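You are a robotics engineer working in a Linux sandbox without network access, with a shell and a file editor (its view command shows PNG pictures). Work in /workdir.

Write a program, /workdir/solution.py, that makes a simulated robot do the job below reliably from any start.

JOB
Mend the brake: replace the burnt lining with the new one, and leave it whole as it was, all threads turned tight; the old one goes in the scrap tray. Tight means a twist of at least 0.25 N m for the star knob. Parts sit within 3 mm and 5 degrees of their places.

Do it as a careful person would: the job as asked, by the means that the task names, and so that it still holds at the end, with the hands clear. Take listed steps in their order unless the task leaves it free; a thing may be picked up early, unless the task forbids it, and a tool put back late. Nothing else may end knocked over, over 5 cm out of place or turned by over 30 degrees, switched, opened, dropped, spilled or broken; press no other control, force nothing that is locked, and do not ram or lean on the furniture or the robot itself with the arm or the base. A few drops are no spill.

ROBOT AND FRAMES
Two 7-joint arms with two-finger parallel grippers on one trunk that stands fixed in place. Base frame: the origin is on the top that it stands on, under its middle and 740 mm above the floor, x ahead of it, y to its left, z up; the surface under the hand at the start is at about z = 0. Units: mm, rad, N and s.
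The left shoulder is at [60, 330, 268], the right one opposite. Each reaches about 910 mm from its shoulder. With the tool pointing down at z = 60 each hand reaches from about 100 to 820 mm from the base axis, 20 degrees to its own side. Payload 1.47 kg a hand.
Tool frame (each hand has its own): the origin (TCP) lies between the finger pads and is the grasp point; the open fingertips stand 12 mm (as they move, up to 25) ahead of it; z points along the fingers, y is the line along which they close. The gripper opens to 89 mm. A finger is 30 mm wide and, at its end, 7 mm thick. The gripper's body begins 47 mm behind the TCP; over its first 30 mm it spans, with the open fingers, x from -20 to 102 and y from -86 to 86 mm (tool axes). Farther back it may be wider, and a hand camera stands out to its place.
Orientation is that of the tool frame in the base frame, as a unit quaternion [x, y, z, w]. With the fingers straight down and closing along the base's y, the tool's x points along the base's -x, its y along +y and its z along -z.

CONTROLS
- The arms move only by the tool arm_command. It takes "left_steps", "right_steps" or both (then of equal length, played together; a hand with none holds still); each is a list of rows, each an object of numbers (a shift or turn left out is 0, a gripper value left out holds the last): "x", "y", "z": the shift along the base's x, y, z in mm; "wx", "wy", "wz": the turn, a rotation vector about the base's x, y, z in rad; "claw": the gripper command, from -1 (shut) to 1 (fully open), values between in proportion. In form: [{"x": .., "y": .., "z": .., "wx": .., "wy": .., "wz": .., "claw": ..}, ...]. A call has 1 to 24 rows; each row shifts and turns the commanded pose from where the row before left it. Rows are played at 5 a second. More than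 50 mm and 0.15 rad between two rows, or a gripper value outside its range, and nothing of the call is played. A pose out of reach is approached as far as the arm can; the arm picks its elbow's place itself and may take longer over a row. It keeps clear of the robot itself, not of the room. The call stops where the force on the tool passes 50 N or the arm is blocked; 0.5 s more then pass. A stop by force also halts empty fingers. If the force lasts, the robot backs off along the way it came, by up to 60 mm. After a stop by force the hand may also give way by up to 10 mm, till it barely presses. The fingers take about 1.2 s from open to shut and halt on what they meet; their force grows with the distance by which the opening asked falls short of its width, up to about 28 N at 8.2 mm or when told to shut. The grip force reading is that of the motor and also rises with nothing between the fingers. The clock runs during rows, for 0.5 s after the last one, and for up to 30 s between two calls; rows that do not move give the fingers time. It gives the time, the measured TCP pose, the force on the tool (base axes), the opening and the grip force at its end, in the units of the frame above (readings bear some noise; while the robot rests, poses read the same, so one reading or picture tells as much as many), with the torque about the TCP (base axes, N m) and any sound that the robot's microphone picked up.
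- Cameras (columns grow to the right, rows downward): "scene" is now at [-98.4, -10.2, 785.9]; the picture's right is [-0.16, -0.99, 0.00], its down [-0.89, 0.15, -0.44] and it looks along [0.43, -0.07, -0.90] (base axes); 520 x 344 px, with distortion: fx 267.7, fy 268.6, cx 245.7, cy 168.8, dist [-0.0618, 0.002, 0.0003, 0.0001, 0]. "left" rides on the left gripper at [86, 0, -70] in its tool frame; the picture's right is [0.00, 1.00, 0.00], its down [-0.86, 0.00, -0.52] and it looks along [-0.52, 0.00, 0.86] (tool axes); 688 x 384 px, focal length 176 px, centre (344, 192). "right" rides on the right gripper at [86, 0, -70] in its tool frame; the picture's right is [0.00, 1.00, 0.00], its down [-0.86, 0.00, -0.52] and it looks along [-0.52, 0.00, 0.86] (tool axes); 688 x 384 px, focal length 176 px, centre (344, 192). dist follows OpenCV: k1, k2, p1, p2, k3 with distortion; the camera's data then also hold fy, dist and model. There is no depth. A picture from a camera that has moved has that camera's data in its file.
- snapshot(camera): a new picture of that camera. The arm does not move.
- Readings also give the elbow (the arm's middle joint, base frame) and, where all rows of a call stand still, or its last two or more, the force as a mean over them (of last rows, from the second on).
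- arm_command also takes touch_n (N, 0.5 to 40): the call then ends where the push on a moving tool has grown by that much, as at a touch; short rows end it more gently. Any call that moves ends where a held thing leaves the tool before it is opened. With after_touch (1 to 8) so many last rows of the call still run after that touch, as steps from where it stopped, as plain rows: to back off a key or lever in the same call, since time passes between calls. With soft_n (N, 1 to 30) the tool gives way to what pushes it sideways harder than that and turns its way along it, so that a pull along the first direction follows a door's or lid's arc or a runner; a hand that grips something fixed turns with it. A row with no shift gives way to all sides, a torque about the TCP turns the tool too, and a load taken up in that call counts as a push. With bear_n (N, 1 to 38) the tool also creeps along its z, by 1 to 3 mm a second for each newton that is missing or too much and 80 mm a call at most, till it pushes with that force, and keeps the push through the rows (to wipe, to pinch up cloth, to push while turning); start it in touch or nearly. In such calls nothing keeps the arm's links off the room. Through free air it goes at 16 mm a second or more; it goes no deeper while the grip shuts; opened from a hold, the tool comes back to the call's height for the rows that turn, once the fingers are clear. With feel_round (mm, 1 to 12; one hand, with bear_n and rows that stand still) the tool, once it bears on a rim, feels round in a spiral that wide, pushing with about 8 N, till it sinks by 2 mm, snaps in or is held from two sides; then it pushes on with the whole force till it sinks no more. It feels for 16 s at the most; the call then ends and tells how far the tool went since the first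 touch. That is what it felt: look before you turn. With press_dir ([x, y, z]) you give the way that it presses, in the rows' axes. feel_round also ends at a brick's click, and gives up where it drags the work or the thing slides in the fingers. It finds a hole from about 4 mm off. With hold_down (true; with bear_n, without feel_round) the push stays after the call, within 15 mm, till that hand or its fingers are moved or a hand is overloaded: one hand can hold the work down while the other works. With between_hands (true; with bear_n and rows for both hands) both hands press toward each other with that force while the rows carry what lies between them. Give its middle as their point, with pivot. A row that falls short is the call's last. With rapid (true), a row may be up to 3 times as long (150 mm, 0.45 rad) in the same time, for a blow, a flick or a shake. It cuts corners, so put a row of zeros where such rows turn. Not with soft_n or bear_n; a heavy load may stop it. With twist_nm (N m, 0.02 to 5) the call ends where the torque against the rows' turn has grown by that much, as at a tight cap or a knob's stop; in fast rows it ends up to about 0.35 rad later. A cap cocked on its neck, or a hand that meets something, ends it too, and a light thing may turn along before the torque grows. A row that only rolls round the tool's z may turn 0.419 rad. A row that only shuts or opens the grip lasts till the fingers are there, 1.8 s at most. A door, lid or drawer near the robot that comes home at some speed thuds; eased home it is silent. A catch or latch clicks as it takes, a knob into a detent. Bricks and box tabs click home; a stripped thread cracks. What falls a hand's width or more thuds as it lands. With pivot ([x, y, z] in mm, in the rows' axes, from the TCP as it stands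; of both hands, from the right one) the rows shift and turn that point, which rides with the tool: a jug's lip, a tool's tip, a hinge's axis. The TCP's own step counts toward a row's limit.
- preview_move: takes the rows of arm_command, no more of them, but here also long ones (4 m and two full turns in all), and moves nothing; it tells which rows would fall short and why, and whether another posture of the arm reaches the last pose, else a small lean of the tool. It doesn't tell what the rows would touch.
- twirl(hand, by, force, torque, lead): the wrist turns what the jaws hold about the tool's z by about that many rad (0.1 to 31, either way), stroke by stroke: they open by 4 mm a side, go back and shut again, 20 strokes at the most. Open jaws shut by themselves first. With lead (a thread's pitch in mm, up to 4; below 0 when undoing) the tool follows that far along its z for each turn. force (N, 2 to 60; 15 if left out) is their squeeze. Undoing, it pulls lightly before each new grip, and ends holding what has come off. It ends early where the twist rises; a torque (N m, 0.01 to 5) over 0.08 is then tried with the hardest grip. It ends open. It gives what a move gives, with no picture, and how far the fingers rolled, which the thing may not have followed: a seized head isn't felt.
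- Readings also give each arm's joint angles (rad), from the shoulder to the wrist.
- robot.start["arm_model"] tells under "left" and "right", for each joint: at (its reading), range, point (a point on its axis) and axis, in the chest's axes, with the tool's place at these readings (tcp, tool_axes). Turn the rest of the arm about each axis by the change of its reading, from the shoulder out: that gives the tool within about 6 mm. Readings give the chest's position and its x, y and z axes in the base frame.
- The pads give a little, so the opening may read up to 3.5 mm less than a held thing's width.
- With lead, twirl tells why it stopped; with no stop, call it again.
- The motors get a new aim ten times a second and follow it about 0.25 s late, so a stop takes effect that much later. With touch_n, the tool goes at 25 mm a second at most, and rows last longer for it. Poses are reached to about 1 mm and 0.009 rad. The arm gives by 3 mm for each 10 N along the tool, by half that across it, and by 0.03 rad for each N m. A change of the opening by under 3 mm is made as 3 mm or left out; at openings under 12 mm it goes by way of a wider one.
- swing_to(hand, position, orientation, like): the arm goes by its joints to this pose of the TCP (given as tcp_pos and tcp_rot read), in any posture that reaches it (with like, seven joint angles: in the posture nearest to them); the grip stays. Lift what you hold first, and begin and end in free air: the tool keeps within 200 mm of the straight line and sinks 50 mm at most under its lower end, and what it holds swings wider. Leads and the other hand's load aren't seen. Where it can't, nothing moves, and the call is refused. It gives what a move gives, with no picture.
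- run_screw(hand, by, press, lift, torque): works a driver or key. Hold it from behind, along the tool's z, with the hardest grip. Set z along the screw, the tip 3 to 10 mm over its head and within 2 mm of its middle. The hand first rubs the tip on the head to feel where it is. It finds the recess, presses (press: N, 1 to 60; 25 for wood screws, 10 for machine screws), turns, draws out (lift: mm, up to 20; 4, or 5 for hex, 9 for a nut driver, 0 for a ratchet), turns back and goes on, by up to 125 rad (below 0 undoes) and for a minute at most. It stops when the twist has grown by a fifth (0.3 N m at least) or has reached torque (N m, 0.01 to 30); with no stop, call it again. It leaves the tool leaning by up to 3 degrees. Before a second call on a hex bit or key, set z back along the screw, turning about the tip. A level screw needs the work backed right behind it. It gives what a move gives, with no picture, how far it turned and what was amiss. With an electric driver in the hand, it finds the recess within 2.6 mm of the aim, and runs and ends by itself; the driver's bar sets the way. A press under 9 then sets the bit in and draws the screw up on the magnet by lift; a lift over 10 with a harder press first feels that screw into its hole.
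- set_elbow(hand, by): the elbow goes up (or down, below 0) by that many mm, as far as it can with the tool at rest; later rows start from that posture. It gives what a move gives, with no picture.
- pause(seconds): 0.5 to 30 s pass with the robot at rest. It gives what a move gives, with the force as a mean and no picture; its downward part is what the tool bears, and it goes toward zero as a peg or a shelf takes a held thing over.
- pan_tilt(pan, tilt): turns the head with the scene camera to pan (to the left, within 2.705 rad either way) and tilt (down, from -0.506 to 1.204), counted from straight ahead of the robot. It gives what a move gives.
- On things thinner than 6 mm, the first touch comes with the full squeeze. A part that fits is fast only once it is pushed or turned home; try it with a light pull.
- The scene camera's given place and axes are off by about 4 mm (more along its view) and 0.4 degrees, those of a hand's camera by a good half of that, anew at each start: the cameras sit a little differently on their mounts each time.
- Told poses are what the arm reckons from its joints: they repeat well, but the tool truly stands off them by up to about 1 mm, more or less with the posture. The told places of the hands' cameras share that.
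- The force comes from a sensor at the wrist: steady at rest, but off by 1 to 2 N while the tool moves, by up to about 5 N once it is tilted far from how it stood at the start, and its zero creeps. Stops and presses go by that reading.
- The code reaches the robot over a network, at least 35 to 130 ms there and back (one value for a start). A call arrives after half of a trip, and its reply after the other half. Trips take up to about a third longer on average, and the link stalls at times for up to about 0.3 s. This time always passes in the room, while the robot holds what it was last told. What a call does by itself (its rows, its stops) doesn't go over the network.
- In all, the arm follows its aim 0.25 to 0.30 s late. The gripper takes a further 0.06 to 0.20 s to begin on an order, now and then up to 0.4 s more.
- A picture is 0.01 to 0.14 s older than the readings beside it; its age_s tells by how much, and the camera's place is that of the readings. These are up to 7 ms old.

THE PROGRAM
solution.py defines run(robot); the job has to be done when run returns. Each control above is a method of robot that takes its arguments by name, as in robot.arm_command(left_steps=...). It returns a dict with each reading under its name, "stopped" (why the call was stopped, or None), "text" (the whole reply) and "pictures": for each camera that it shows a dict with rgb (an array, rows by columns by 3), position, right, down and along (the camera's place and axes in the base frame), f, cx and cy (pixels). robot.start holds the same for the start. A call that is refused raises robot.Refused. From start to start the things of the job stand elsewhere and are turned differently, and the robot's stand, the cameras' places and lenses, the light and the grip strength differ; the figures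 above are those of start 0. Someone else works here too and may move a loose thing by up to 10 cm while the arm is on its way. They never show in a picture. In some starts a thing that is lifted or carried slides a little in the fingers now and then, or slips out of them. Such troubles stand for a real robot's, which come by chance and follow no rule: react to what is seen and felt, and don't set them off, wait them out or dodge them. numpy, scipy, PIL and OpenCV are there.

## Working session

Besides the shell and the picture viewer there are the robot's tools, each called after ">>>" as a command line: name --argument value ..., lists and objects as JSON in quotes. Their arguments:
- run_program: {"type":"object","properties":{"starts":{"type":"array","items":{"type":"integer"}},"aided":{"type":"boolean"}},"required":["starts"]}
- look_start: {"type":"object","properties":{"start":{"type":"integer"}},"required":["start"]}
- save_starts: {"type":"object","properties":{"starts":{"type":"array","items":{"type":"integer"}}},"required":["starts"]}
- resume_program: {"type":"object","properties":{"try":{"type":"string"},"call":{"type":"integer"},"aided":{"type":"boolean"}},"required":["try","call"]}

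Start 0 reads:
clock: 0.0
left_tcp_pos: [307.4, 242.8, 383.5]
left_tcp_rot: [0.0, 1.0, 0.0, 0.0]
left_wrist_force: [0.0, 0.0, 0.0]
left_wrist_torque: [0.0, 0.0, 0.0]
left_finger_gap: 88.8
left_grasp_force: 0.0
left_joint angles: [1.121, -0.824, -0.431, 2.175, -0.316, 1.733, -2.377]
left_elbow: [-0.0, 504.0, 502.0]
right_tcp_pos: [316.9, -49.8, 371.5]
right_tcp_rot: [0.002, 1.0, 0.0, -0.001]
right_wrist_force: [0.0, 0.0, 0.0]
right_wrist_torque: [0.0, 0.0, 0.0]
right_finger_gap: 88.8
right_grasp_force: 0.0
right_joint angles: [0.733, -0.321, 0.077, 1.953, 0.024, 1.51, -2.334]
right_elbow: [25.1, -356.0, 562.7]
chest position: [0.0, -0.0, 267.9]
chest axes: [[1.0, 0.0, 0.0], [0.0, 1.0, 0.0], [0.0, 0.0, 1.0]]
head pan, tilt: [-0.164, 1.117]
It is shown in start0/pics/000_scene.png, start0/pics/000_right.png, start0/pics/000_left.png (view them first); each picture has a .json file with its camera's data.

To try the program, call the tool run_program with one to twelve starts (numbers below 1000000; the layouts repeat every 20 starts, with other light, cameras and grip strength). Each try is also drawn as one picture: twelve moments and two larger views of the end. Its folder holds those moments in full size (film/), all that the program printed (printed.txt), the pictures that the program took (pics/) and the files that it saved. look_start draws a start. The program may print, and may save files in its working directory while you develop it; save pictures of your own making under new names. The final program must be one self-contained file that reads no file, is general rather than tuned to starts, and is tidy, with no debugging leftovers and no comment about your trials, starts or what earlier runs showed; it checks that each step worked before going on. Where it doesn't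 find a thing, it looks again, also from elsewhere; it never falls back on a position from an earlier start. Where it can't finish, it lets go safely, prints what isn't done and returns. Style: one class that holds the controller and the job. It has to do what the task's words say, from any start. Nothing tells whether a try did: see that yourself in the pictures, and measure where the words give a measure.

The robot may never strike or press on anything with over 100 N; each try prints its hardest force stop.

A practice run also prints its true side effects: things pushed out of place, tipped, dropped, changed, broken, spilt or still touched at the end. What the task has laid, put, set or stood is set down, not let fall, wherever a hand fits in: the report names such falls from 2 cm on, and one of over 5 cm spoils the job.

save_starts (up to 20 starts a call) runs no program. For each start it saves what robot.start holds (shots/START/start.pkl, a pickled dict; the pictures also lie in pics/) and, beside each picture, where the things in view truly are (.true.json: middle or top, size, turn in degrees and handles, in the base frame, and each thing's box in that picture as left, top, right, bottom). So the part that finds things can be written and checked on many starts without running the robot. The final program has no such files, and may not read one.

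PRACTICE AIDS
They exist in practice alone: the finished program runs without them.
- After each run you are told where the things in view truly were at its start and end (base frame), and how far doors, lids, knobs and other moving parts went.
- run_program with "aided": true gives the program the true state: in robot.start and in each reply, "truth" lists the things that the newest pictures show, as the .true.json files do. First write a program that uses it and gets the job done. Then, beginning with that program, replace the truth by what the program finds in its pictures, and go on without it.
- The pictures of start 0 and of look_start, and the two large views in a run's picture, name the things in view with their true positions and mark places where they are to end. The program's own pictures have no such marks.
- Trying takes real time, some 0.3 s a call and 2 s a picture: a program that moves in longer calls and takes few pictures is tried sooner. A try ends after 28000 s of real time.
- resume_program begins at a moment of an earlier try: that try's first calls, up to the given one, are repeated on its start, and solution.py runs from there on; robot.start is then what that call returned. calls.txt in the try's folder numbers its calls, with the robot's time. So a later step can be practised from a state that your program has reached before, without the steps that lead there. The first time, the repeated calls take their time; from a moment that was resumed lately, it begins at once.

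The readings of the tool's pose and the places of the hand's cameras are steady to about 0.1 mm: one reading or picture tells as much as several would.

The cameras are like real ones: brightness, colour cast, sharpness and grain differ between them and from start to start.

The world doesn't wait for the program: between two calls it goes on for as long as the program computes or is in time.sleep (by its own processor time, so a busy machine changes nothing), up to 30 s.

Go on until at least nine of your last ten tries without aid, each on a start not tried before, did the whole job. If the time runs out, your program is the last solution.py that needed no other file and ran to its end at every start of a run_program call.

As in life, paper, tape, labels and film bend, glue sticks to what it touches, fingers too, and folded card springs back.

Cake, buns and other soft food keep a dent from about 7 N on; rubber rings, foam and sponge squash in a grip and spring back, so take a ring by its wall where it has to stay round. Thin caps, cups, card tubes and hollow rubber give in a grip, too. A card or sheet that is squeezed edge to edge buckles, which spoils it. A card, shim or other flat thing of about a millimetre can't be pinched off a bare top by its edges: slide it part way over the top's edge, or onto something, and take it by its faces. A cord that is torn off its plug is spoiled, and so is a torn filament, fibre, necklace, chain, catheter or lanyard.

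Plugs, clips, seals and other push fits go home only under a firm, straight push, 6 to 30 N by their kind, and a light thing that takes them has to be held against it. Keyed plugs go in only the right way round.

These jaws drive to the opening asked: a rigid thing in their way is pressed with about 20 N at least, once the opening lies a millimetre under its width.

```bash
cd /workdir; ls -laR . | head -50; cat start0/pics/*.json; nproc; python3 -V; pip list 2>/dev/null
```

```text
.:
total 16
drwxr-xr-x  4 agent agent 4096 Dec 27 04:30 .
drwxr-xr-x 22 root  root  4096 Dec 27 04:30 ..
drwxr-xr-x  2 agent agent 4096 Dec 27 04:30 pics
drwxr-xr-x  3 agent agent 4096 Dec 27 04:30 start0

./pics:
total 8
drwxr-xr-x 2 agent agent 4096 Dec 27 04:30 .
drwxr-xr-x 4 agent agent 4096 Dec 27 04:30 ..

./start0:
total 12
drwxr-xr-x 3 agent agent 4096 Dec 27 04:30 .
drwxr-xr-x 4 agent agent 4096 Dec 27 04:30 ..
drwxr-xr-x 2 agent agent 4096 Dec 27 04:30 pics

./start0/pics:
total 1092
drwxr-xr-x 2 agent agent   4096 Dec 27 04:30 .
drwxr-xr-x 3 agent agent   4096 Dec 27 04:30 ..
-rw-r--r-- 1 agent agent    192 Jan  1  1970 000_left.json
-rw-r--r-- 1 agent agent 408863 Jan  1  1970 000_left.png
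-rw-r--r-- 1 agent agent    193 Jan  1  1970 000_right.json
-rw-r--r-- 1 agent agent 427526 Jan  1  1970 000_right.png
-rw-r--r-- 1 agent agent    272 Jan  1  1970 000_scene.json
-rw-r--r-- 1 agent agent 257133 Jan  1  1970 000_scene.png
{"position": [221.2, 243.4, 453.5], "right": [0.0004, 1.0, 0.0003], "down": [0.8545, -0.0005, 0.5195], "along": [0.5195, 0.0001, -0.8545], "f": 175.8, "cx": 344.0, "cy": 192.0, "age_s": 0.053}{"position": [230.4, -49.6, 441.8], "right": [0.0034, 1.0, 0.0003], "down": [0.8555, -0.0031, 0.5179], "along": [0.5179, -0.0015, -0.8555], "f": 175.8, "cx": 344.0, "cy": 192.0, "age_s": 0.041}{"position": [-98.4, -10.2, 785.9], "right": [-0.1639, -0.9865, 0.0], "down": [-0.8865, 0.1473, -0.4386], "along": [0.4326, -0.0719, -0.8987], "f": 267.7, "cx": 245.7, "cy": 168.8, "fy": 268.6, "dist": [-0.0618, 0.002, 0.0003, 0.0001, 0], "model": "radial", "age_s": 0.05}2
Python 3.13.15
```

View /workdir/start0/pics/000_scene.png

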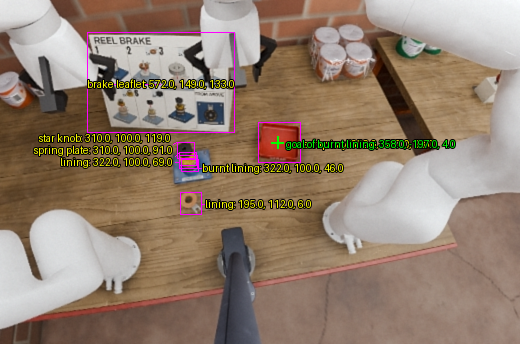

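View /workdir/start0/pics/000_right.png

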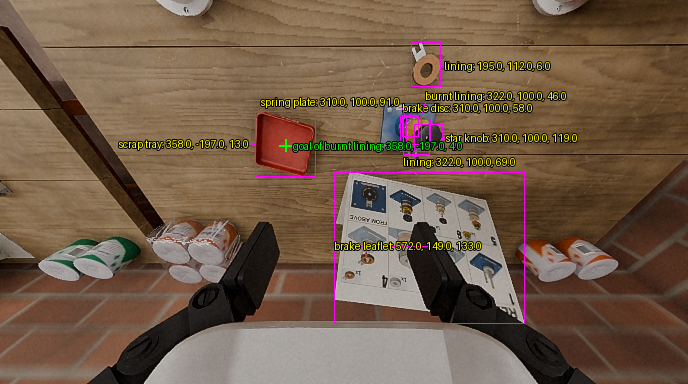

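View /workdir/start0/pics/000_left.png

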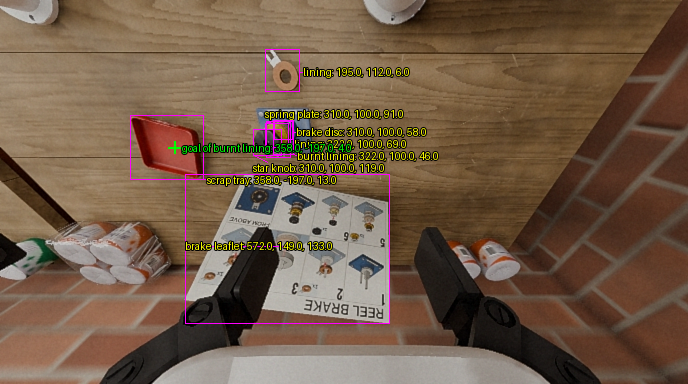

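>>> save_starts --starts '[0,1,2,3,4,5,6,7,8,9,10,11,12,13,14,15,16,17,18,19]'

```text
shots/0: start.pkl, pics/000_scene.true.json, pics/000_right.true.json, pics/000_left.true.json
shots/1: start.pkl, pics/000_scene.true.json, pics/000_right.true.json, pics/000_left.true.json
shots/2: start.pkl, pics/000_scene.true.json, pics/000_right.true.json, pics/000_left.true.json
shots/3: start.pkl, pics/000_scene.true.json, pics/000_right.true.json, pics/000_left.true.json
shots/4: start.pkl, pics/000_scene.true.json, pics/000_right.true.json, pics/000_left.true.json
shots/5: start.pkl, pics/000_scene.true.json, pics/000_right.true.json, pics/000_left.true.json
shots/6: start.pkl, pics/000_scene.true.json, pics/000_right.true.json, pics/000_left.true.json
shots/7: start.pkl, pics/000_scene.true.json, pics/000_right.true.json, pics/000_left.true.json
shots/8: start.pkl, pics/000_scene.true.json, pics/000_right.true.json, pics/000_left.true.json
shots/9: start.pkl, pics/000_scene.true.json, pics/000_right.true.json, pics/000_left.true.json
shots/10: start.pkl, pics/000_scene.true.json, pics/000_right.true.json, pics/000_left.true.json
shots/11: start.pkl, pics/000_scene.true.json, pics/000_right.true.json, pics/000_left.true.json
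shots/12: start.pkl, pics/000_scene.true.json, pics/000_right.true.json, pics/000_left.true.json
shots/13: start.pkl, pics/000_scene.true.json, pics/000_right.true.json, pics/000_left.true.json
shots/14: start.pkl, pics/000_scene.true.json, pics/000_right.true.json, pics/000_left.true.json
shots/15: start.pkl, pics/000_scene.true.json, pics/000_right.true.json, pics/000_left.true.json
shots/16: start.pkl, pics/000_scene.true.json, pics/000_right.true.json, pics/000_left.true.json
shots/17: start.pkl, pics/000_scene.true.json, pics/000_right.true.json, pics/000_left.true.json
shots/18: start.pkl, pics/000_scene.true.json, pics/000_right.true.json, pics/000_left.true.json
shots/19: start.pkl, pics/000_scene.true.json, pics/000_right.true.json, pics/000_left.true.json
```

```bash
cd /workdir; ls -R shots/0; cat shots/0/pics/000_scene.true.json; echo; python3 -c "
import pickle
s=pickle.load(open('shots/0/start.pkl','rb'))
for k,v in s.items():
    if k=='pictures':
        for c,p in v.items(): print(c,{a:(b.shape if hasattr(b,'shape') else b) for a,b in p.items()})
    else: print(repr(k),':',v)
"; python3 -c "import cv2,scipy,numpy,PIL;print(cv2.__version__,scipy.__version__,numpy.__version__,PIL.__version__)"; python3 -c "import matplotlib"; python3 -c "import torch"; python3 -c "import sklearn"; which gcc g++ cc; free -g
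```

```text
shots/0:
pics
start.pkl

shots/0/pics:
000_left.json
000_left.png
000_left.true.json
000_right.json
000_right.png
000_right.true.json
000_scene.json
000_scene.png
000_scene.true.json
{"time_s": 0.0, "things": [{"name": "lining", "centre": [195.0, 112.0, 6.0], "size": [52.0, 75.0, 11.0], "yaw": 125.0, "tilt": 0, "foot_top_z": [0.0, 11.0], "box": [180, 192, 201, 214]}, {"name": "brake disc", "centre": [310.0, 100.0, 58.0], "size": [50.0, 50.0, 13.0], "yaw": -90.0, "tilt": 0, "foot_top_z": [51.0, 64.0]}, {"name": "lining", "centre": [322.0, 100.0, 69.0], "size": [52.0, 75.0, 11.0], "yaw": -90.0, "tilt": 0, "foot_top_z": [64.0, 75.0], "box": [179, 155, 197, 168]}, {"name": "spring plate", "centre": [310.0, 100.0, 91.0], "size": [48.0, 48.0, 32.0], "yaw": -90.0, "tilt": 0, "foot_top_z": [75.0, 107.0], "box": [179, 152, 196, 165]}, {"name": "star knob", "centre": [310.0, 100.0, 119.0], "size": [46.0, 46.0, 24.0], "yaw": -90.0, "tilt": 0, "foot_top_z": [107.0, 131.0], "box": [177, 142, 194, 158]}, {"name": "burnt lining", "centre": [322.0, 100.0, 46.0], "size": [52.0, 75.0, 11.0], "yaw": -90.0, "tilt": 0, "foot_top_z": [40.0, 51.0], "box": [181, 159, 198, 171]}, {"name": "scrap", "top": [358.0, -197.0, 4.0], "size": [124.0, 124.0], "yaw": -107.0}, {"name": "scrap tray", "centre": [358.0, -197.0, 13.0], "size": [130.0, 130.0, 25.0], "yaw": -107.0, "tilt": 0, "foot_top_z": [0.0, 25.0], "box": [258, 122, 300, 162]}, {"name": "brake leaflet", "centre": [572.0, 149.0, 133.0], "size": [420.0, 193.0, 265.0], "yaw": -103.0, "tilt": 0, "foot_top_z": [0.0, 265.0], "box": [87, 32, 234, 132]}]}
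'stopped' : None
'text' : clock: 0.0
left_tcp_pos: [307.4, 242.8, 383.5]
left_tcp_rot: [0.0, 1.0, 0.0, 0.0]
left_wrist_force: [0.0, 0.0, 0.0]
left_wrist_torque: [0.0, 0.0, 0.0]
left_finger_gap: 88.8
left_grasp_force: 0.0
left_joint angles: [1.121, -0.824, -0.431, 2.175, -0.316, 1.733, -2.377]
left_elbow: [-0.0, 504.0, 502.0]
right_tcp_pos: [316.9, -49.8, 371.5]
right_tcp_rot: [0.002, 1.0, 0.0, -0.001]
right_wrist_force: [0.0, 0.0, 0.0]
right_wrist_torque: [0.0, 0.0, 0.0]
right_finger_gap: 88.8
right_grasp_force: 0.0
right_joint angles: [0.733, -0.321, 0.077, 1.953, 0.024, 1.51, -2.334]
right_elbow: [25.1, -356.0, 562.7]
chest position: [0.0, -0.0, 267.9]
chest axes: [[1.0, 0.0, 0.0], [0.0, 1.0, 0.0], [0.0, 0.0, 1.0]]
head pan, tilt: [-0.164, 1.117]
'clock' : 0.0
'left_tcp_pos' : [307.4, 242.8, 383.5]
'left_tcp_rot' : [0.0, 1.0, 0.0, 0.0]
'left_wrist_force' : [0.0, 0.0, 0.0]
'left_wrist_torque' : [0.0, 0.0, 0.0]
'left_finger_gap' : 88.8
'left_grasp_force' : 0.0
'left_joint angles' : [1.121, -0.824, -0.431, 2.175, -0.316, 1.733, -2.377]
'left_elbow' : [-0.0, 504.0, 502.0]
'right_tcp_pos' : [316.9, -49.8, 371.5]
'right_tcp_rot' : [0.002, 1.0, 0.0, -0.001]
'right_wrist_force' : [0.0, 0.0, 0.0]
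'right_wrist_torque' : [0.0, 0.0, 0.0]
'right_finger_gap' : 88.8
'right_grasp_force' : 0.0
'right_joint angles' : [0.733, -0.321, 0.077, 1.953, 0.024, 1.51, -2.334]
'right_elbow' : [25.1, -356.0, 562.7]
'chest position' : [0.0, -0.0, 267.9]
'chest axes' : [[1.0, 0.0, 0.0], [0.0, 1.0, 0.0], [0.0, 0.0, 1.0]]
'head pan, tilt' : [-0.164, 1.117]
scene {'position': (3,), 'right': (3,), 'down': (3,), 'along': (3,), 'f': 267.7, 'cx': 245.7, 'cy': 168.8, 'fy': 268.6, 'dist': (5,), 'model': 'radial', 'age_s': 0.05, 'rgb': (344, 520, 3)}
right {'position': (3,), 'right': (3,), 'down': (3,), 'along': (3,), 'f': 175.8, 'cx': 344.0, 'cy': 192.0, 'age_s': 0.041, 'rgb': (384, 688, 3)}
left {'position': (3,), 'right': (3,), 'down': (3,), 'along': (3,), 'f': 175.8, 'cx': 344.0, 'cy': 192.0, 'age_s': 0.053, 'rgb': (384, 688, 3)}
'arm_model' : {'left': {'at': [1.1198, -0.82327, -0.4311, 2.17538, -0.3159, 1.73241, -2.37731], 'range': [[-3.05433, 3.05433], [-2.02458, 2.05949], [-3.05433, 3.05433], [-0.05236, 3.15905], [-3.05433, 3.05433], [-1.65806, 3.10669], [-3.05433, 3.05433]], 'point': [[60.0, 330.0, 0.0], [60.0, 330.0, 0.0], [-33.7, 523.4, 199.2], [0.2, 503.8, 234.2], [252.3, 295.6, 362.3], [252.3, 295.6, 362.3], [307.3, 242.9, 265.3]], 'axis': [[0.0, 0.0, -1.0], [0.9, 0.4358, 0.0], [0.3196, -0.6601, -0.6798], [0.6939, 0.6516, -0.3064], [-0.7126, 0.6827, -0.1617], [0.6918, 0.7221, 0.0002], [-0.0007, 0.0004, 1.0]], 'slides': [False, False, False, False, False, False, False], 'tcp': [307.4, 242.9, 115.5], 'tool_axes': [[-1.0, -0.0002, -0.0007], [-0.0002, 1.0, -0.0004], [0.0007, -0.0004, -1.0]]}, 'right': {'at': [0.73339, -0.32132, 0.07697, 1.9539, 0.02461, 1.50919, -2.33351], 'range': [[-3.05433, 3.05433], [-2.02458, 2.05949], [-3.05433, 3.05433], [-0.05236, 3.15905], [-3.05433, 3.05433],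 [-1.65806, 3.10669], [-3.05433, 3.05433]], 'point': [[60.0, -330.0, 0.0], [60.0, -330.0, 0.0], [-8.7, -391.9, 278.0], [25.5, -355.7, 294.6], [264.4, -104.5, 350.4], [264.4, -104.5, 350.4], [317.0, -49.8, 253.4]], 'axis': [[0.0, 0.0, 1.0], [-0.6694, 0.7429, 0.0], [-0.2346, -0.2114, 0.9488], [-0.7217, 0.6918, -0.0243], [0.6918, 0.7194, -0.0627], [-0.7208, 0.6932, 0.0003], [-0.001, -0.0006, -1.0]], 'slides': [False, False, False, False, False, False, False], 'tcp': [316.8, -49.8, 103.6], 'tool_axes': [[-1.0, 0.0031, 0.001], [0.0031, 1.0, -0.0006], [-0.001, -0.0006, -1.0]]}}
4.12.0 1.16.1 2.3.5 12.3.0
               total        used        free      shared  buff/cache   available
Mem:               3           0           3           0           0           3
Swap:              0           0           0Traceback (most recent call last):
  File "<string>", line 1, in <module>
    import matplotlib
ModuleNotFoundError: No module named 'matplotlib'
Traceback (most recent call last):
  File "<string>", line 1, in <module>
    import torch
ModuleNotFoundError: No module named 'torch'
Traceback (most recent call last):
  File "<string>", line 1, in <module>
    import sklearn
ModuleNotFoundError: No module named 'sklearn'
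which: no gcc in (/usr/local/sbin:/usr/local/bin:/usr/sbin:/usr/bin:/sbin:/bin)
which: no g++ in (/usr/local/sbin:/usr/local/bin:/usr/sbin:/usr/bin:/sbin:/bin)
which: no cc in (/usr/local/sbin:/usr/local/bin:/usr/sbin:/usr/bin:/sbin:/bin)
```

```bash
cd /workdir; python3 -c "
import json,pickle
for i in range(20):
    print('---',i)
    seen={}
    for c in ['scene','left','right']:
        t=json.load(open(f'shots/{i}/pics/000_{c}.true.json'))
        for th in t['things']:
            seen[(th['name'],tuple(th.get('centre',th.get('top'))))]=th
    for k,th in seen.items():
        print('  ',th['name'],k[1],th['size'],th['yaw'],th.get('tilt'),th.get('foot_top_z'))
    s=pickle.load(open(f'shots/{i}/start.pkl','rb'))
    print('  ',s['left_tcp_pos'],s['right_tcp_pos'],s['head pan, tilt'], s['chest position'])
"
mkdir -p tmp; python3 -c "
import pickle,numpy as np,cv2
ims=[pickle.load(open(f'shots/{i}/start.pkl','rb'))['pictures']['scene']['rgb'] for i in range(20)]
for k in range(2):
    rows=[np.hstack(ims[k*10+r*3:k*10+r*3+3]) for r in range(3)]
    cv2.imwrite(f'tmp/m{k}.png',np.vstack(rows)[:,:,::-1])
"
```

```text
--- 0
   lining (195.0, 112.0, 6.0) [52.0, 75.0, 11.0] 125.0 0 [0.0, 11.0]
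   brake disc (310.0, 100.0, 58.0) [50.0, 50.0, 13.0] -90.0 0 [51.0, 64.0]
   lining (322.0, 100.0, 69.0) [52.0, 75.0, 11.0] -90.0 0 [64.0, 75.0]
   spring plate (310.0, 100.0, 91.0) [48.0, 48.0, 32.0] -90.0 0 [75.0, 107.0]
   star knob (310.0, 100.0, 119.0) [46.0, 46.0, 24.0] -90.0 0 [107.0, 131.0]
   burnt lining (322.0, 100.0, 46.0) [52.0, 75.0, 11.0] -90.0 0 [40.0, 51.0]
   scrap (358.0, -197.0, 4.0) [124.0, 124.0] -107.0 None None
   scrap tray (358.0, -197.0, 13.0) [130.0, 130.0, 25.0] -107.0 0 [0.0, 25.0]
   brake leaflet (572.0, 149.0, 133.0) [420.0, 193.0, 265.0] -103.0 0 [0.0, 265.0]
   [307.4, 242.8, 383.5] [316.9, -49.8, 371.5] [-0.164, 1.117] [0.0, -0.0, 267.9]
--- 1
   lining (279.0, 207.0, 6.0) [52.0, 75.0, 11.0] 61.0 0 [0.0, 11.0]
   brake disc (310.0, 50.0, 58.0) [50.0, 50.0, 13.0] -90.0 0 [51.0, 64.0]
   lining (322.0, 50.0, 69.0) [52.0, 75.0, 11.0] -90.0 0 [64.0, 75.0]
   spring plate (310.0, 50.0, 91.0) [48.0, 48.0, 32.0] -90.0 0 [75.0, 107.0]
   star knob (310.0, 50.0, 119.0) [46.0, 46.0, 24.0] -90.0 0 [107.0, 131.0]
   burnt lining (322.0, 50.0, 46.0) [52.0, 75.0, 11.0] -90.0 0 [40.0, 51.0]
   scrap (454.0, -218.0, 4.0) [124.0, 124.0] -73.0 None None
   scrap tray (454.0, -218.0, 13.0) [130.0, 130.0, 25.0] -73.0 0 [0.0, 25.0]
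   brake leaflet (642.0, 112.0, 133.0) [420.0, 193.0, 265.0] -104.0 0 [0.0, 265.0]
   [342.0, 190.7, 343.9] [382.1, -84.5, 336.9] [0.012, 1.047] [0.1, -0.1, 268.0]
--- 2
   lining (125.0, 180.0, 6.0) [52.0, 75.0, 11.0] -51.0 0 [0.0, 11.0]
   brake disc (260.0, 150.0, 58.0) [50.0, 50.0, 13.0] -90.0 0 [51.0, 64.0]
   lining (272.0, 150.0, 69.0) [52.0, 75.0, 11.0] -90.0 0 [64.0, 75.0]
   spring plate (260.0, 150.0, 91.0) [48.0, 48.0, 32.0] -90.0 0 [75.0, 107.0]
   star knob (260.0, 150.0, 119.0) [46.0, 46.0, 24.0] -90.0 0 [107.0, 131.0]
   burnt lining (272.0, 150.0, 46.0) [52.0, 75.0, 11.0] -90.0 0 [40.0, 51.0]
   scrap (187.0, 0.0, 4.0) [124.0, 124.0] -121.0 None None
   brake leaflet (522.0, 94.0, 133.0) [420.0, 193.0, 265.0] -91.0 0 [0.0, 265.0]
   scrap tray (187.0, 0.0, 13.0) [130.0, 130.0, 25.0] -121.0 0 [0.0, 25.0]
   [404.7, 421.7, 379.6] [319.3, 26.6, 386.4] [0.143, 1.171] [0.0, -0.1, 268.0]
--- 3
   lining (212.0, 223.0, 6.0) [52.0, 75.0, 11.0] -65.0 0 [0.0, 11.0]
   brake disc (260.0, 100.0, 58.0) [50.0, 50.0, 13.0] -90.0 0 [51.0, 64.0]
   lining (272.0, 100.0, 69.0) [52.0, 75.0, 11.0] -90.0 0 [64.0, 75.0]
   spring plate (260.0, 100.0, 91.0) [48.0, 48.0, 32.0] -90.0 0 [75.0, 107.0]
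   star knob (260.0, 100.0, 119.0) [46.0, 46.0, 24.0] -90.0 0 [107.0, 131.0]
   burnt lining (272.0, 100.0, 46.0) [52.0, 75.0, 11.0] -90.0 0 [40.0, 51.0]
   scrap (214.0, -81.0, 4.0) [124.0, 124.0] -78.0 None None
   brake leaflet (545.0, -25.0, 133.0) [420.0, 193.0, 265.0] -79.0 0 [0.0, 265.0]
   scrap tray (214.0, -81.0, 13.0) [130.0, 130.0, 25.0] -78.0 0 [0.0, 25.0]
   wrapped toilet roll (692.0, 630.0, 49.0) [104.0, 104.0, 98.0] -5.0 0 [0.0, 98.0]
   [426.9, 463.1, 367.6] [390.2, -33.0, 314.2] [0.04, 1.152] [-0.1, -0.0, 268.1]
--- 4
   lining (229.0, 134.0, 6.0) [52.0, 75.0, 11.0] -50.0 0 [0.0, 11.0]
   brake disc (310.0, 50.0, 58.0) [50.0, 50.0, 13.0] -90.0 0 [51.0, 64.0]
   lining (322.0, 50.0, 69.0) [52.0, 75.0, 11.0] -90.0 0 [64.0, 75.0]
   spring plate (310.0, 50.0, 91.0) [48.0, 48.0, 32.0] -90.0 0 [75.0, 107.0]
   star knob (310.0, 50.0, 119.0) [46.0, 46.0, 24.0] -90.0 0 [107.0, 131.0]
   burnt lining (322.0, 50.0, 46.0) [52.0, 75.0, 11.0] -90.0 0 [40.0, 51.0]
   scrap (268.0, -128.0, 4.0) [124.0, 124.0] -121.0 None None
   brake leaflet (593.0, 32.0, 133.0) [420.0, 193.0, 265.0] -101.0 0 [0.0, 265.0]
   scrap tray (268.0, -128.0, 13.0) [130.0, 130.0, 25.0] -121.0 0 [0.0, 25.0]
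   [397.0, 237.4, 345.3] [381.7, -87.1, 378.5] [0.07, 1.098] [0.1, -0.1, 268.0]
--- 5
   lining (181.0, 319.0, 6.0) [52.0, 75.0, 11.0] -133.0 0 [0.0, 11.0]
   brake disc (310.0, 100.0, 58.0) [50.0, 50.0, 13.0] -90.0 0 [51.0, 64.0]
   lining (322.0, 100.0, 69.0) [52.0, 75.0, 11.0] -90.0 0 [64.0, 75.0]
   spring plate (310.0, 100.0, 91.0) [48.0, 48.0, 32.0] -90.0 0 [75.0, 107.0]
   star knob (310.0, 100.0, 119.0) [46.0, 46.0, 24.0] -90.0 0 [107.0, 131.0]
   burnt lining (322.0, 100.0, 46.0) [52.0, 75.0, 11.0] -90.0 0 [40.0, 51.0]
   scrap (230.0, -153.0, 4.0) [124.0, 124.0] -104.0 None None
   brake leaflet (645.0, 89.0, 133.0) [420.0, 193.0, 265.0] -79.0 0 [0.0, 265.0]
   [343.3, 310.3, 367.9] [390.5, -23.8, 407.4] [0.19, 1.138] [-0.1, -0.0, 267.9]
--- 6
   lining (406.0, 141.0, 6.0) [52.0, 75.0, 11.0] -40.0 0 [0.0, 11.0]
   brake disc (260.0, 0.0, 58.0) [50.0, 50.0, 13.0] -90.0 0 [51.0, 64.0]
   lining (272.0, 0.0, 69.0) [52.0, 75.0, 11.0] -90.0 0 [64.0, 75.0]
   spring plate (260.0, 0.0, 91.0) [48.0, 48.0, 32.0] -90.0 0 [75.0, 107.0]
   star knob (260.0, 0.0, 119.0) [46.0, 46.0, 24.0] -90.0 0 [107.0, 131.0]
   burnt lining (272.0, 0.0, 46.0) [52.0, 75.0, 11.0] -90.0 0 [40.0, 51.0]
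   scrap (227.0, -278.0, 4.0) [124.0, 124.0] -80.0 None None
   brake leaflet (616.0, -17.0, 133.0) [420.0, 193.0, 265.0] -89.0 0 [0.0, 265.0]
   scrap tray (227.0, -278.0, 13.0) [130.0, 130.0, 25.0] -80.0 0 [0.0, 25.0]
   [357.3, 160.7, 404.7] [358.2, -158.5, 392.0] [-0.059, 1.11] [-0.0, -0.0, 268.2]
--- 7
   lining (283.0, 294.0, 6.0) [52.0, 75.0, 11.0] -123.0 0 [0.0, 11.0]
   brake disc (310.0, 50.0, 58.0) [50.0, 50.0, 13.0] -90.0 0 [51.0, 64.0]
   lining (322.0, 50.0, 69.0) [52.0, 75.0, 11.0] -90.0 0 [64.0, 75.0]
   spring plate (310.0, 50.0, 91.0) [48.0, 48.0, 32.0] -90.0 0 [75.0, 107.0]
   star knob (310.0, 50.0, 119.0) [46.0, 46.0, 24.0] -90.0 0 [107.0, 131.0]
   burnt lining (322.0, 50.0, 46.0) [52.0, 75.0, 11.0] -90.0 0 [40.0, 51.0]
   scrap (301.0, -167.0, 4.0) [124.0, 124.0] -109.0 None None
   brake leaflet (560.0, 54.0, 133.0) [420.0, 193.0, 265.0] -98.0 0 [0.0, 265.0]
   scrap tray (301.0, -167.0, 13.0) [130.0, 130.0, 25.0] -109.0 0 [0.0, 25.0]
   [328.6, 213.4, 406.8] [388.2, -51.3, 311.6] [0.209, 1.129] [-0.2, 0.1, 268.0]
--- 8
   lining (413.0, 184.0, 6.0) [52.0, 75.0, 11.0] -37.0 0 [0.0, 11.0]
   brake disc (310.0, 50.0, 58.0) [50.0, 50.0, 13.0] -90.0 0 [51.0, 64.0]
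   lining (322.0, 50.0, 69.0) [52.0, 75.0, 11.0] -90.0 0 [64.0, 75.0]
   spring plate (310.0, 50.0, 91.0) [48.0, 48.0, 32.0] -90.0 0 [75.0, 107.0]
   star knob (310.0, 50.0, 119.0) [46.0, 46.0, 24.0] -90.0 0 [107.0, 131.0]
   burnt lining (322.0, 50.0, 46.0) [52.0, 75.0, 11.0] -90.0 0 [40.0, 51.0]
   scrap (203.0, -200.0, 4.0) [124.0, 124.0] -129.0 None None
   brake leaflet (580.0, 82.0, 133.0) [420.0, 193.0, 265.0] -90.0 0 [0.0, 265.0]
   scrap tray (203.0, -200.0, 13.0) [130.0, 130.0, 25.0] -129.0 0 [0.0, 25.0]
   [342.9, 189.3, 358.4] [382.7, -82.5, 349.3] [-0.26, 1.152] [0.1, -0.2, 268.2]
--- 9
   lining (307.0, 268.0, 6.0) [52.0, 75.0, 11.0] 83.0 0 [0.0, 11.0]
   brake disc (310.0, 100.0, 58.0) [50.0, 50.0, 13.0] -90.0 0 [51.0, 64.0]
   lining (322.0, 100.0, 69.0) [52.0, 75.0, 11.0] -90.0 0 [64.0, 75.0]
   spring plate (310.0, 100.0, 91.0) [48.0, 48.0, 32.0] -90.0 0 [75.0, 107.0]
   star knob (310.0, 100.0, 119.0) [46.0, 46.0, 24.0] -90.0 0 [107.0, 131.0]
   burnt lining (322.0, 100.0, 46.0) [52.0, 75.0, 11.0] -90.0 0 [40.0, 51.0]
   scrap (226.0, -163.0, 4.0) [124.0, 124.0] -123.0 None None
   brake leaflet (556.0, 127.0, 133.0) [420.0, 193.0, 265.0] -92.0 0 [0.0, 265.0]
   [400.6, 385.4, 316.1] [503.7, -40.2, 356.2] [-0.028, 1.075] [0.2, 0.1, 268.1]
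--- 10
   lining (268.0, 143.0, 6.0) [52.0, 75.0, 11.0] 127.0 0 [0.0, 11.0]
   brake disc (310.0, 50.0, 58.0) [50.0, 50.0, 13.0] -90.0 0 [51.0, 64.0]
   lining (322.0, 50.0, 69.0) [52.0, 75.0, 11.0] -90.0 0 [64.0, 75.0]
   spring plate (310.0, 50.0, 91.0) [48.0, 48.0, 32.0] -90.0 0 [75.0, 107.0]
   star knob (310.0, 50.0, 119.0) [46.0, 46.0, 24.0] -90.0 0 [107.0, 131.0]
   burnt lining (322.0, 50.0, 46.0) [52.0, 75.0, 11.0] -90.0 0 [40.0, 51.0]
   scrap (202.0, -193.0, 4.0) [124.0, 124.0] -87.0 None None
   scrap tray (202.0, -193.0, 13.0) [130.0, 130.0, 25.0] -87.0 0 [0.0, 25.0]
   [339.0, 195.8, 364.0] [374.8, -113.7, 399.1] [-0.157, 1.049] [0.1, -0.1, 267.9]
--- 11
   lining (327.0, 181.0, 6.0) [52.0, 75.0, 11.0] 130.0 0 [0.0, 11.0]
   brake disc (310.0, 50.0, 58.0) [50.0, 50.0, 13.0] -90.0 0 [51.0, 64.0]
   lining (322.0, 50.0, 69.0) [52.0, 75.0, 11.0] -90.0 0 [64.0, 75.0]
   spring plate (310.0, 50.0, 91.0) [48.0, 48.0, 32.0] -90.0 0 [75.0, 107.0]
   star knob (310.0, 50.0, 119.0) [46.0, 46.0, 24.0] -90.0 0 [107.0, 131.0]
   burnt lining (322.0, 50.0, 46.0) [52.0, 75.0, 11.0] -90.0 0 [40.0, 51.0]
   scrap (308.0, -149.0, 4.0) [124.0, 124.0] -124.0 None None
   brake leaflet (620.0, -53.0, 133.0) [420.0, 193.0, 265.0] -84.0 0 [0.0, 265.0]
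   scrap tray (308.0, -149.0, 13.0) [130.0, 130.0, 25.0] -124.0 0 [0.0, 25.0]
   [400.7, 230.6, 320.7] [379.5, -95.9, 360.7] [-0.084, 1.079] [0.0, -0.1, 268.0]
--- 12
   lining (209.0, 369.0, 6.0) [52.0, 75.0, 11.0] -63.0 0 [0.0, 11.0]
   brake disc (260.0, 50.0, 58.0) [50.0, 50.0, 13.0] -90.0 0 [51.0, 64.0]
   lining (272.0, 50.0, 69.0) [52.0, 75.0, 11.0] -90.0 0 [64.0, 75.0]
   spring plate (260.0, 50.0, 91.0) [48.0, 48.0, 32.0] -90.0 0 [75.0, 107.0]
   star knob (260.0, 50.0, 119.0) [46.0, 46.0, 24.0] -90.0 0 [107.0, 131.0]
   burnt lining (272.0, 50.0, 46.0) [52.0, 75.0, 11.0] -90.0 0 [40.0, 51.0]
   scrap (224.0, -209.0, 4.0) [124.0, 124.0] -113.0 None None
   brake leaflet (541.0, -54.0, 133.0) [420.0, 193.0, 265.0] -90.0 0 [0.0, 265.0]
   scrap tray (224.0, -209.0, 13.0) [130.0, 130.0, 25.0] -113.0 0 [0.0, 25.0]
   [385.3, 256.2, 393.9] [380.8, -91.6, 369.6] [0.066, 1.002] [-0.0, -0.1, 268.0]
--- 13
   lining (333.0, 169.0, 6.0) [52.0, 75.0, 11.0] 140.0 0 [0.0, 11.0]
   brake disc (310.0, 50.0, 58.0) [50.0, 50.0, 13.0] -90.0 0 [51.0, 64.0]
   lining (322.0, 50.0, 69.0) [52.0, 75.0, 11.0] -90.0 0 [64.0, 75.0]
   spring plate (310.0, 50.0, 91.0) [48.0, 48.0, 32.0] -90.0 0 [75.0, 107.0]
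   star knob (310.0, 50.0, 119.0) [46.0, 46.0, 24.0] -90.0 0 [107.0, 131.0]
   burnt lining (322.0, 50.0, 46.0) [52.0, 75.0, 11.0] -90.0 0 [40.0, 51.0]
   scrap (384.0, -162.0, 4.0) [124.0, 124.0] -58.0 None None
   scrap tray (384.0, -162.0, 13.0) [130.0, 130.0, 25.0] -58.0 0 [0.0, 25.0]
   brake leaflet (629.0, 105.0, 133.0) [420.0, 193.0, 265.0] -99.0 0 [0.0, 265.0]
   [384.8, 257.5, 323.2] [380.5, -92.1, 343.8] [-0.098, 1.033] [0.0, -0.0, 267.9]
--- 14
   lining (171.0, 241.0, 6.0) [52.0, 75.0, 11.0] 21.0 0 [0.0, 11.0]
   brake disc (310.0, 50.0, 58.0) [50.0, 50.0, 13.0] -90.0 0 [51.0, 64.0]
   lining (322.0, 50.0, 69.0) [52.0, 75.0, 11.0] -90.0 0 [64.0, 75.0]
   spring plate (310.0, 50.0, 91.0) [48.0, 48.0, 32.0] -90.0 0 [75.0, 107.0]
   star knob (310.0, 50.0, 119.0) [46.0, 46.0, 24.0] -90.0 0 [107.0, 131.0]
   burnt lining (322.0, 50.0, 46.0) [52.0, 75.0, 11.0] -90.0 0 [40.0, 51.0]
   scrap (315.0, -266.0, 4.0) [124.0, 124.0] -111.0 None None
   brake leaflet (602.0, -58.0, 133.0) [420.0, 193.0, 265.0] -104.0 0 [0.0, 265.0]
   scrap tray (315.0, -266.0, 13.0) [130.0, 130.0, 25.0] -111.0 0 [0.0, 25.0]
   [383.2, 259.7, 349.9] [376.0, -109.4, 369.1] [-0.133, 1.138] [0.0, 0.1, 268.0]
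--- 15
   lining (451.0, 112.0, 6.0) [52.0, 75.0, 11.0] 155.0 0 [0.0, 11.0]
   brake disc (310.0, 50.0, 58.0) [50.0, 50.0, 13.0] -90.0 0 [51.0, 64.0]
   lining (322.0, 50.0, 69.0) [52.0, 75.0, 11.0] -90.0 0 [64.0, 75.0]
   spring plate (310.0, 50.0, 91.0) [48.0, 48.0, 32.0] -90.0 0 [75.0, 107.0]
   star knob (310.0, 50.0, 119.0) [46.0, 46.0, 24.0] -90.0 0 [107.0, 131.0]
   burnt lining (322.0, 50.0, 46.0) [52.0, 75.0, 11.0] -90.0 0 [40.0, 51.0]
   scrap (239.0, -112.0, 4.0) [124.0, 124.0] -118.0 None None
   scrap tray (239.0, -112.0, 13.0) [130.0, 130.0, 25.0] -118.0 0 [0.0, 25.0]
   brake leaflet (659.0, 181.0, 133.0) [420.0, 193.0, 265.0] -97.0 0 [0.0, 265.0]
   [347.3, 183.1, 386.9] [366.5, -137.4, 325.2] [-0.194, 1.068] [0.1, -0.0, 268.1]
--- 16
   lining (261.0, 235.0, 6.0) [52.0, 75.0, 11.0] 103.0 0 [0.0, 11.0]
   brake disc (310.0, 50.0, 58.0) [50.0, 50.0, 13.0] -90.0 0 [51.0, 64.0]
   lining (322.0, 50.0, 69.0) [52.0, 75.0, 11.0] -90.0 0 [64.0, 75.0]
   spring plate (310.0, 50.0, 91.0) [48.0, 48.0, 32.0] -90.0 0 [75.0, 107.0]
   star knob (310.0, 50.0, 119.0) [46.0, 46.0, 24.0] -90.0 0 [107.0, 131.0]
   burnt lining (322.0, 50.0, 46.0) [52.0, 75.0, 11.0] -90.0 0 [40.0, 51.0]
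   scrap (289.0, -231.0, 4.0) [124.0, 124.0] -78.0 None None
   brake leaflet (575.0, 4.0, 133.0) [420.0, 193.0, 265.0] -109.0 0 [0.0, 265.0]
   scrap tray (289.0, -231.0, 13.0) [130.0, 130.0, 25.0] -78.0 0 [0.0, 25.0]
   [387.3, 254.2, 413.5] [373.8, -116.5, 341.9] [-0.171, 1.112] [-0.2, -0.2, 268.0]
--- 17
   lining (154.0, 241.0, 6.0) [52.0, 75.0, 11.0] -36.0 0 [0.0, 11.0]
   brake disc (310.0, 50.0, 58.0) [50.0, 50.0, 13.0] -90.0 0 [51.0, 64.0]
   lining (322.0, 50.0, 69.0) [52.0, 75.0, 11.0] -90.0 0 [64.0, 75.0]
   spring plate (310.0, 50.0, 91.0) [48.0, 48.0, 32.0] -90.0 0 [75.0, 107.0]
   star knob (310.0, 50.0, 119.0) [46.0, 46.0, 24.0] -90.0 0 [107.0, 131.0]
   burnt lining (322.0, 50.0, 46.0) [52.0, 75.0, 11.0] -90.0 0 [40.0, 51.0]
   scrap (214.0, -167.0, 4.0) [124.0, 124.0] -96.0 None None
   scrap tray (214.0, -167.0, 13.0) [130.0, 130.0, 25.0] -96.0 0 [0.0, 25.0]
   brake leaflet (624.0, 61.0, 133.0) [420.0, 193.0, 265.0] -103.0 0 [0.0, 265.0]
   [393.3, 242.2, 324.3] [370.5, -126.3, 319.0] [0.056, 1.133] [-0.2, 0.0, 267.9]
--- 18
   lining (200.0, 266.0, 6.0) [52.0, 75.0, 11.0] 8.0 0 [0.0, 11.0]
   brake disc (310.0, 150.0, 58.0) [50.0, 50.0, 13.0] -90.0 0 [51.0, 64.0]
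   lining (322.0, 150.0, 69.0) [52.0, 75.0, 11.0] -90.0 0 [64.0, 75.0]
   spring plate (310.0, 150.0, 91.0) [48.0, 48.0, 32.0] -90.0 0 [75.0, 107.0]
   star knob (310.0, 150.0, 119.0) [46.0, 46.0, 24.0] -90.0 0 [107.0, 131.0]
   burnt lining (322.0, 150.0, 46.0) [52.0, 75.0, 11.0] -90.0 0 [40.0, 51.0]
   scrap (366.0, -163.0, 4.0) [124.0, 124.0] -127.0 None None
   brake leaflet (582.0, 214.0, 133.0) [420.0, 193.0, 265.0] -75.0 0 [0.0, 265.0]
   scrap tray (366.0, -163.0, 13.0) [130.0, 130.0, 25.0] -127.0 0 [0.0, 25.0]
   [366.1, 401.7, 317.6] [463.2, 7.8, 354.3] [0.244, 1.087] [0.1, -0.1, 268.0]
--- 19
   lining (403.0, 138.0, 6.0) [52.0, 75.0, 11.0] -35.0 0 [0.0, 11.0]
   brake disc (310.0, 150.0, 58.0) [50.0, 50.0, 13.0] -90.0 0 [51.0, 64.0]
   lining (322.0, 150.0, 69.0) [52.0, 75.0, 11.0] -90.0 0 [64.0, 75.0]
   spring plate (310.0, 150.0, 91.0) [48.0, 48.0, 32.0] -90.0 0 [75.0, 107.0]
   star knob (310.0, 150.0, 119.0) [46.0, 46.0, 24.0] -90.0 0 [107.0, 131.0]
   burnt lining (322.0, 150.0, 46.0) [52.0, 75.0, 11.0] -90.0 0 [40.0, 51.0]
   scrap (301.0, -140.0, 4.0) [124.0, 124.0] -114.0 None None
   brake leaflet (640.0, 201.0, 133.0) [420.0, 193.0, 265.0] -77.0 0 [0.0, 265.0]
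   scrap tray (301.0, -140.0, 13.0) [130.0, 130.0, 25.0] -114.0 0 [0.0, 25.0]
   [403.9, 373.9, 330.8] [462.9, -2.8, 342.9] [-0.005, 1.07] [-0.1, 0.0, 267.8]
```

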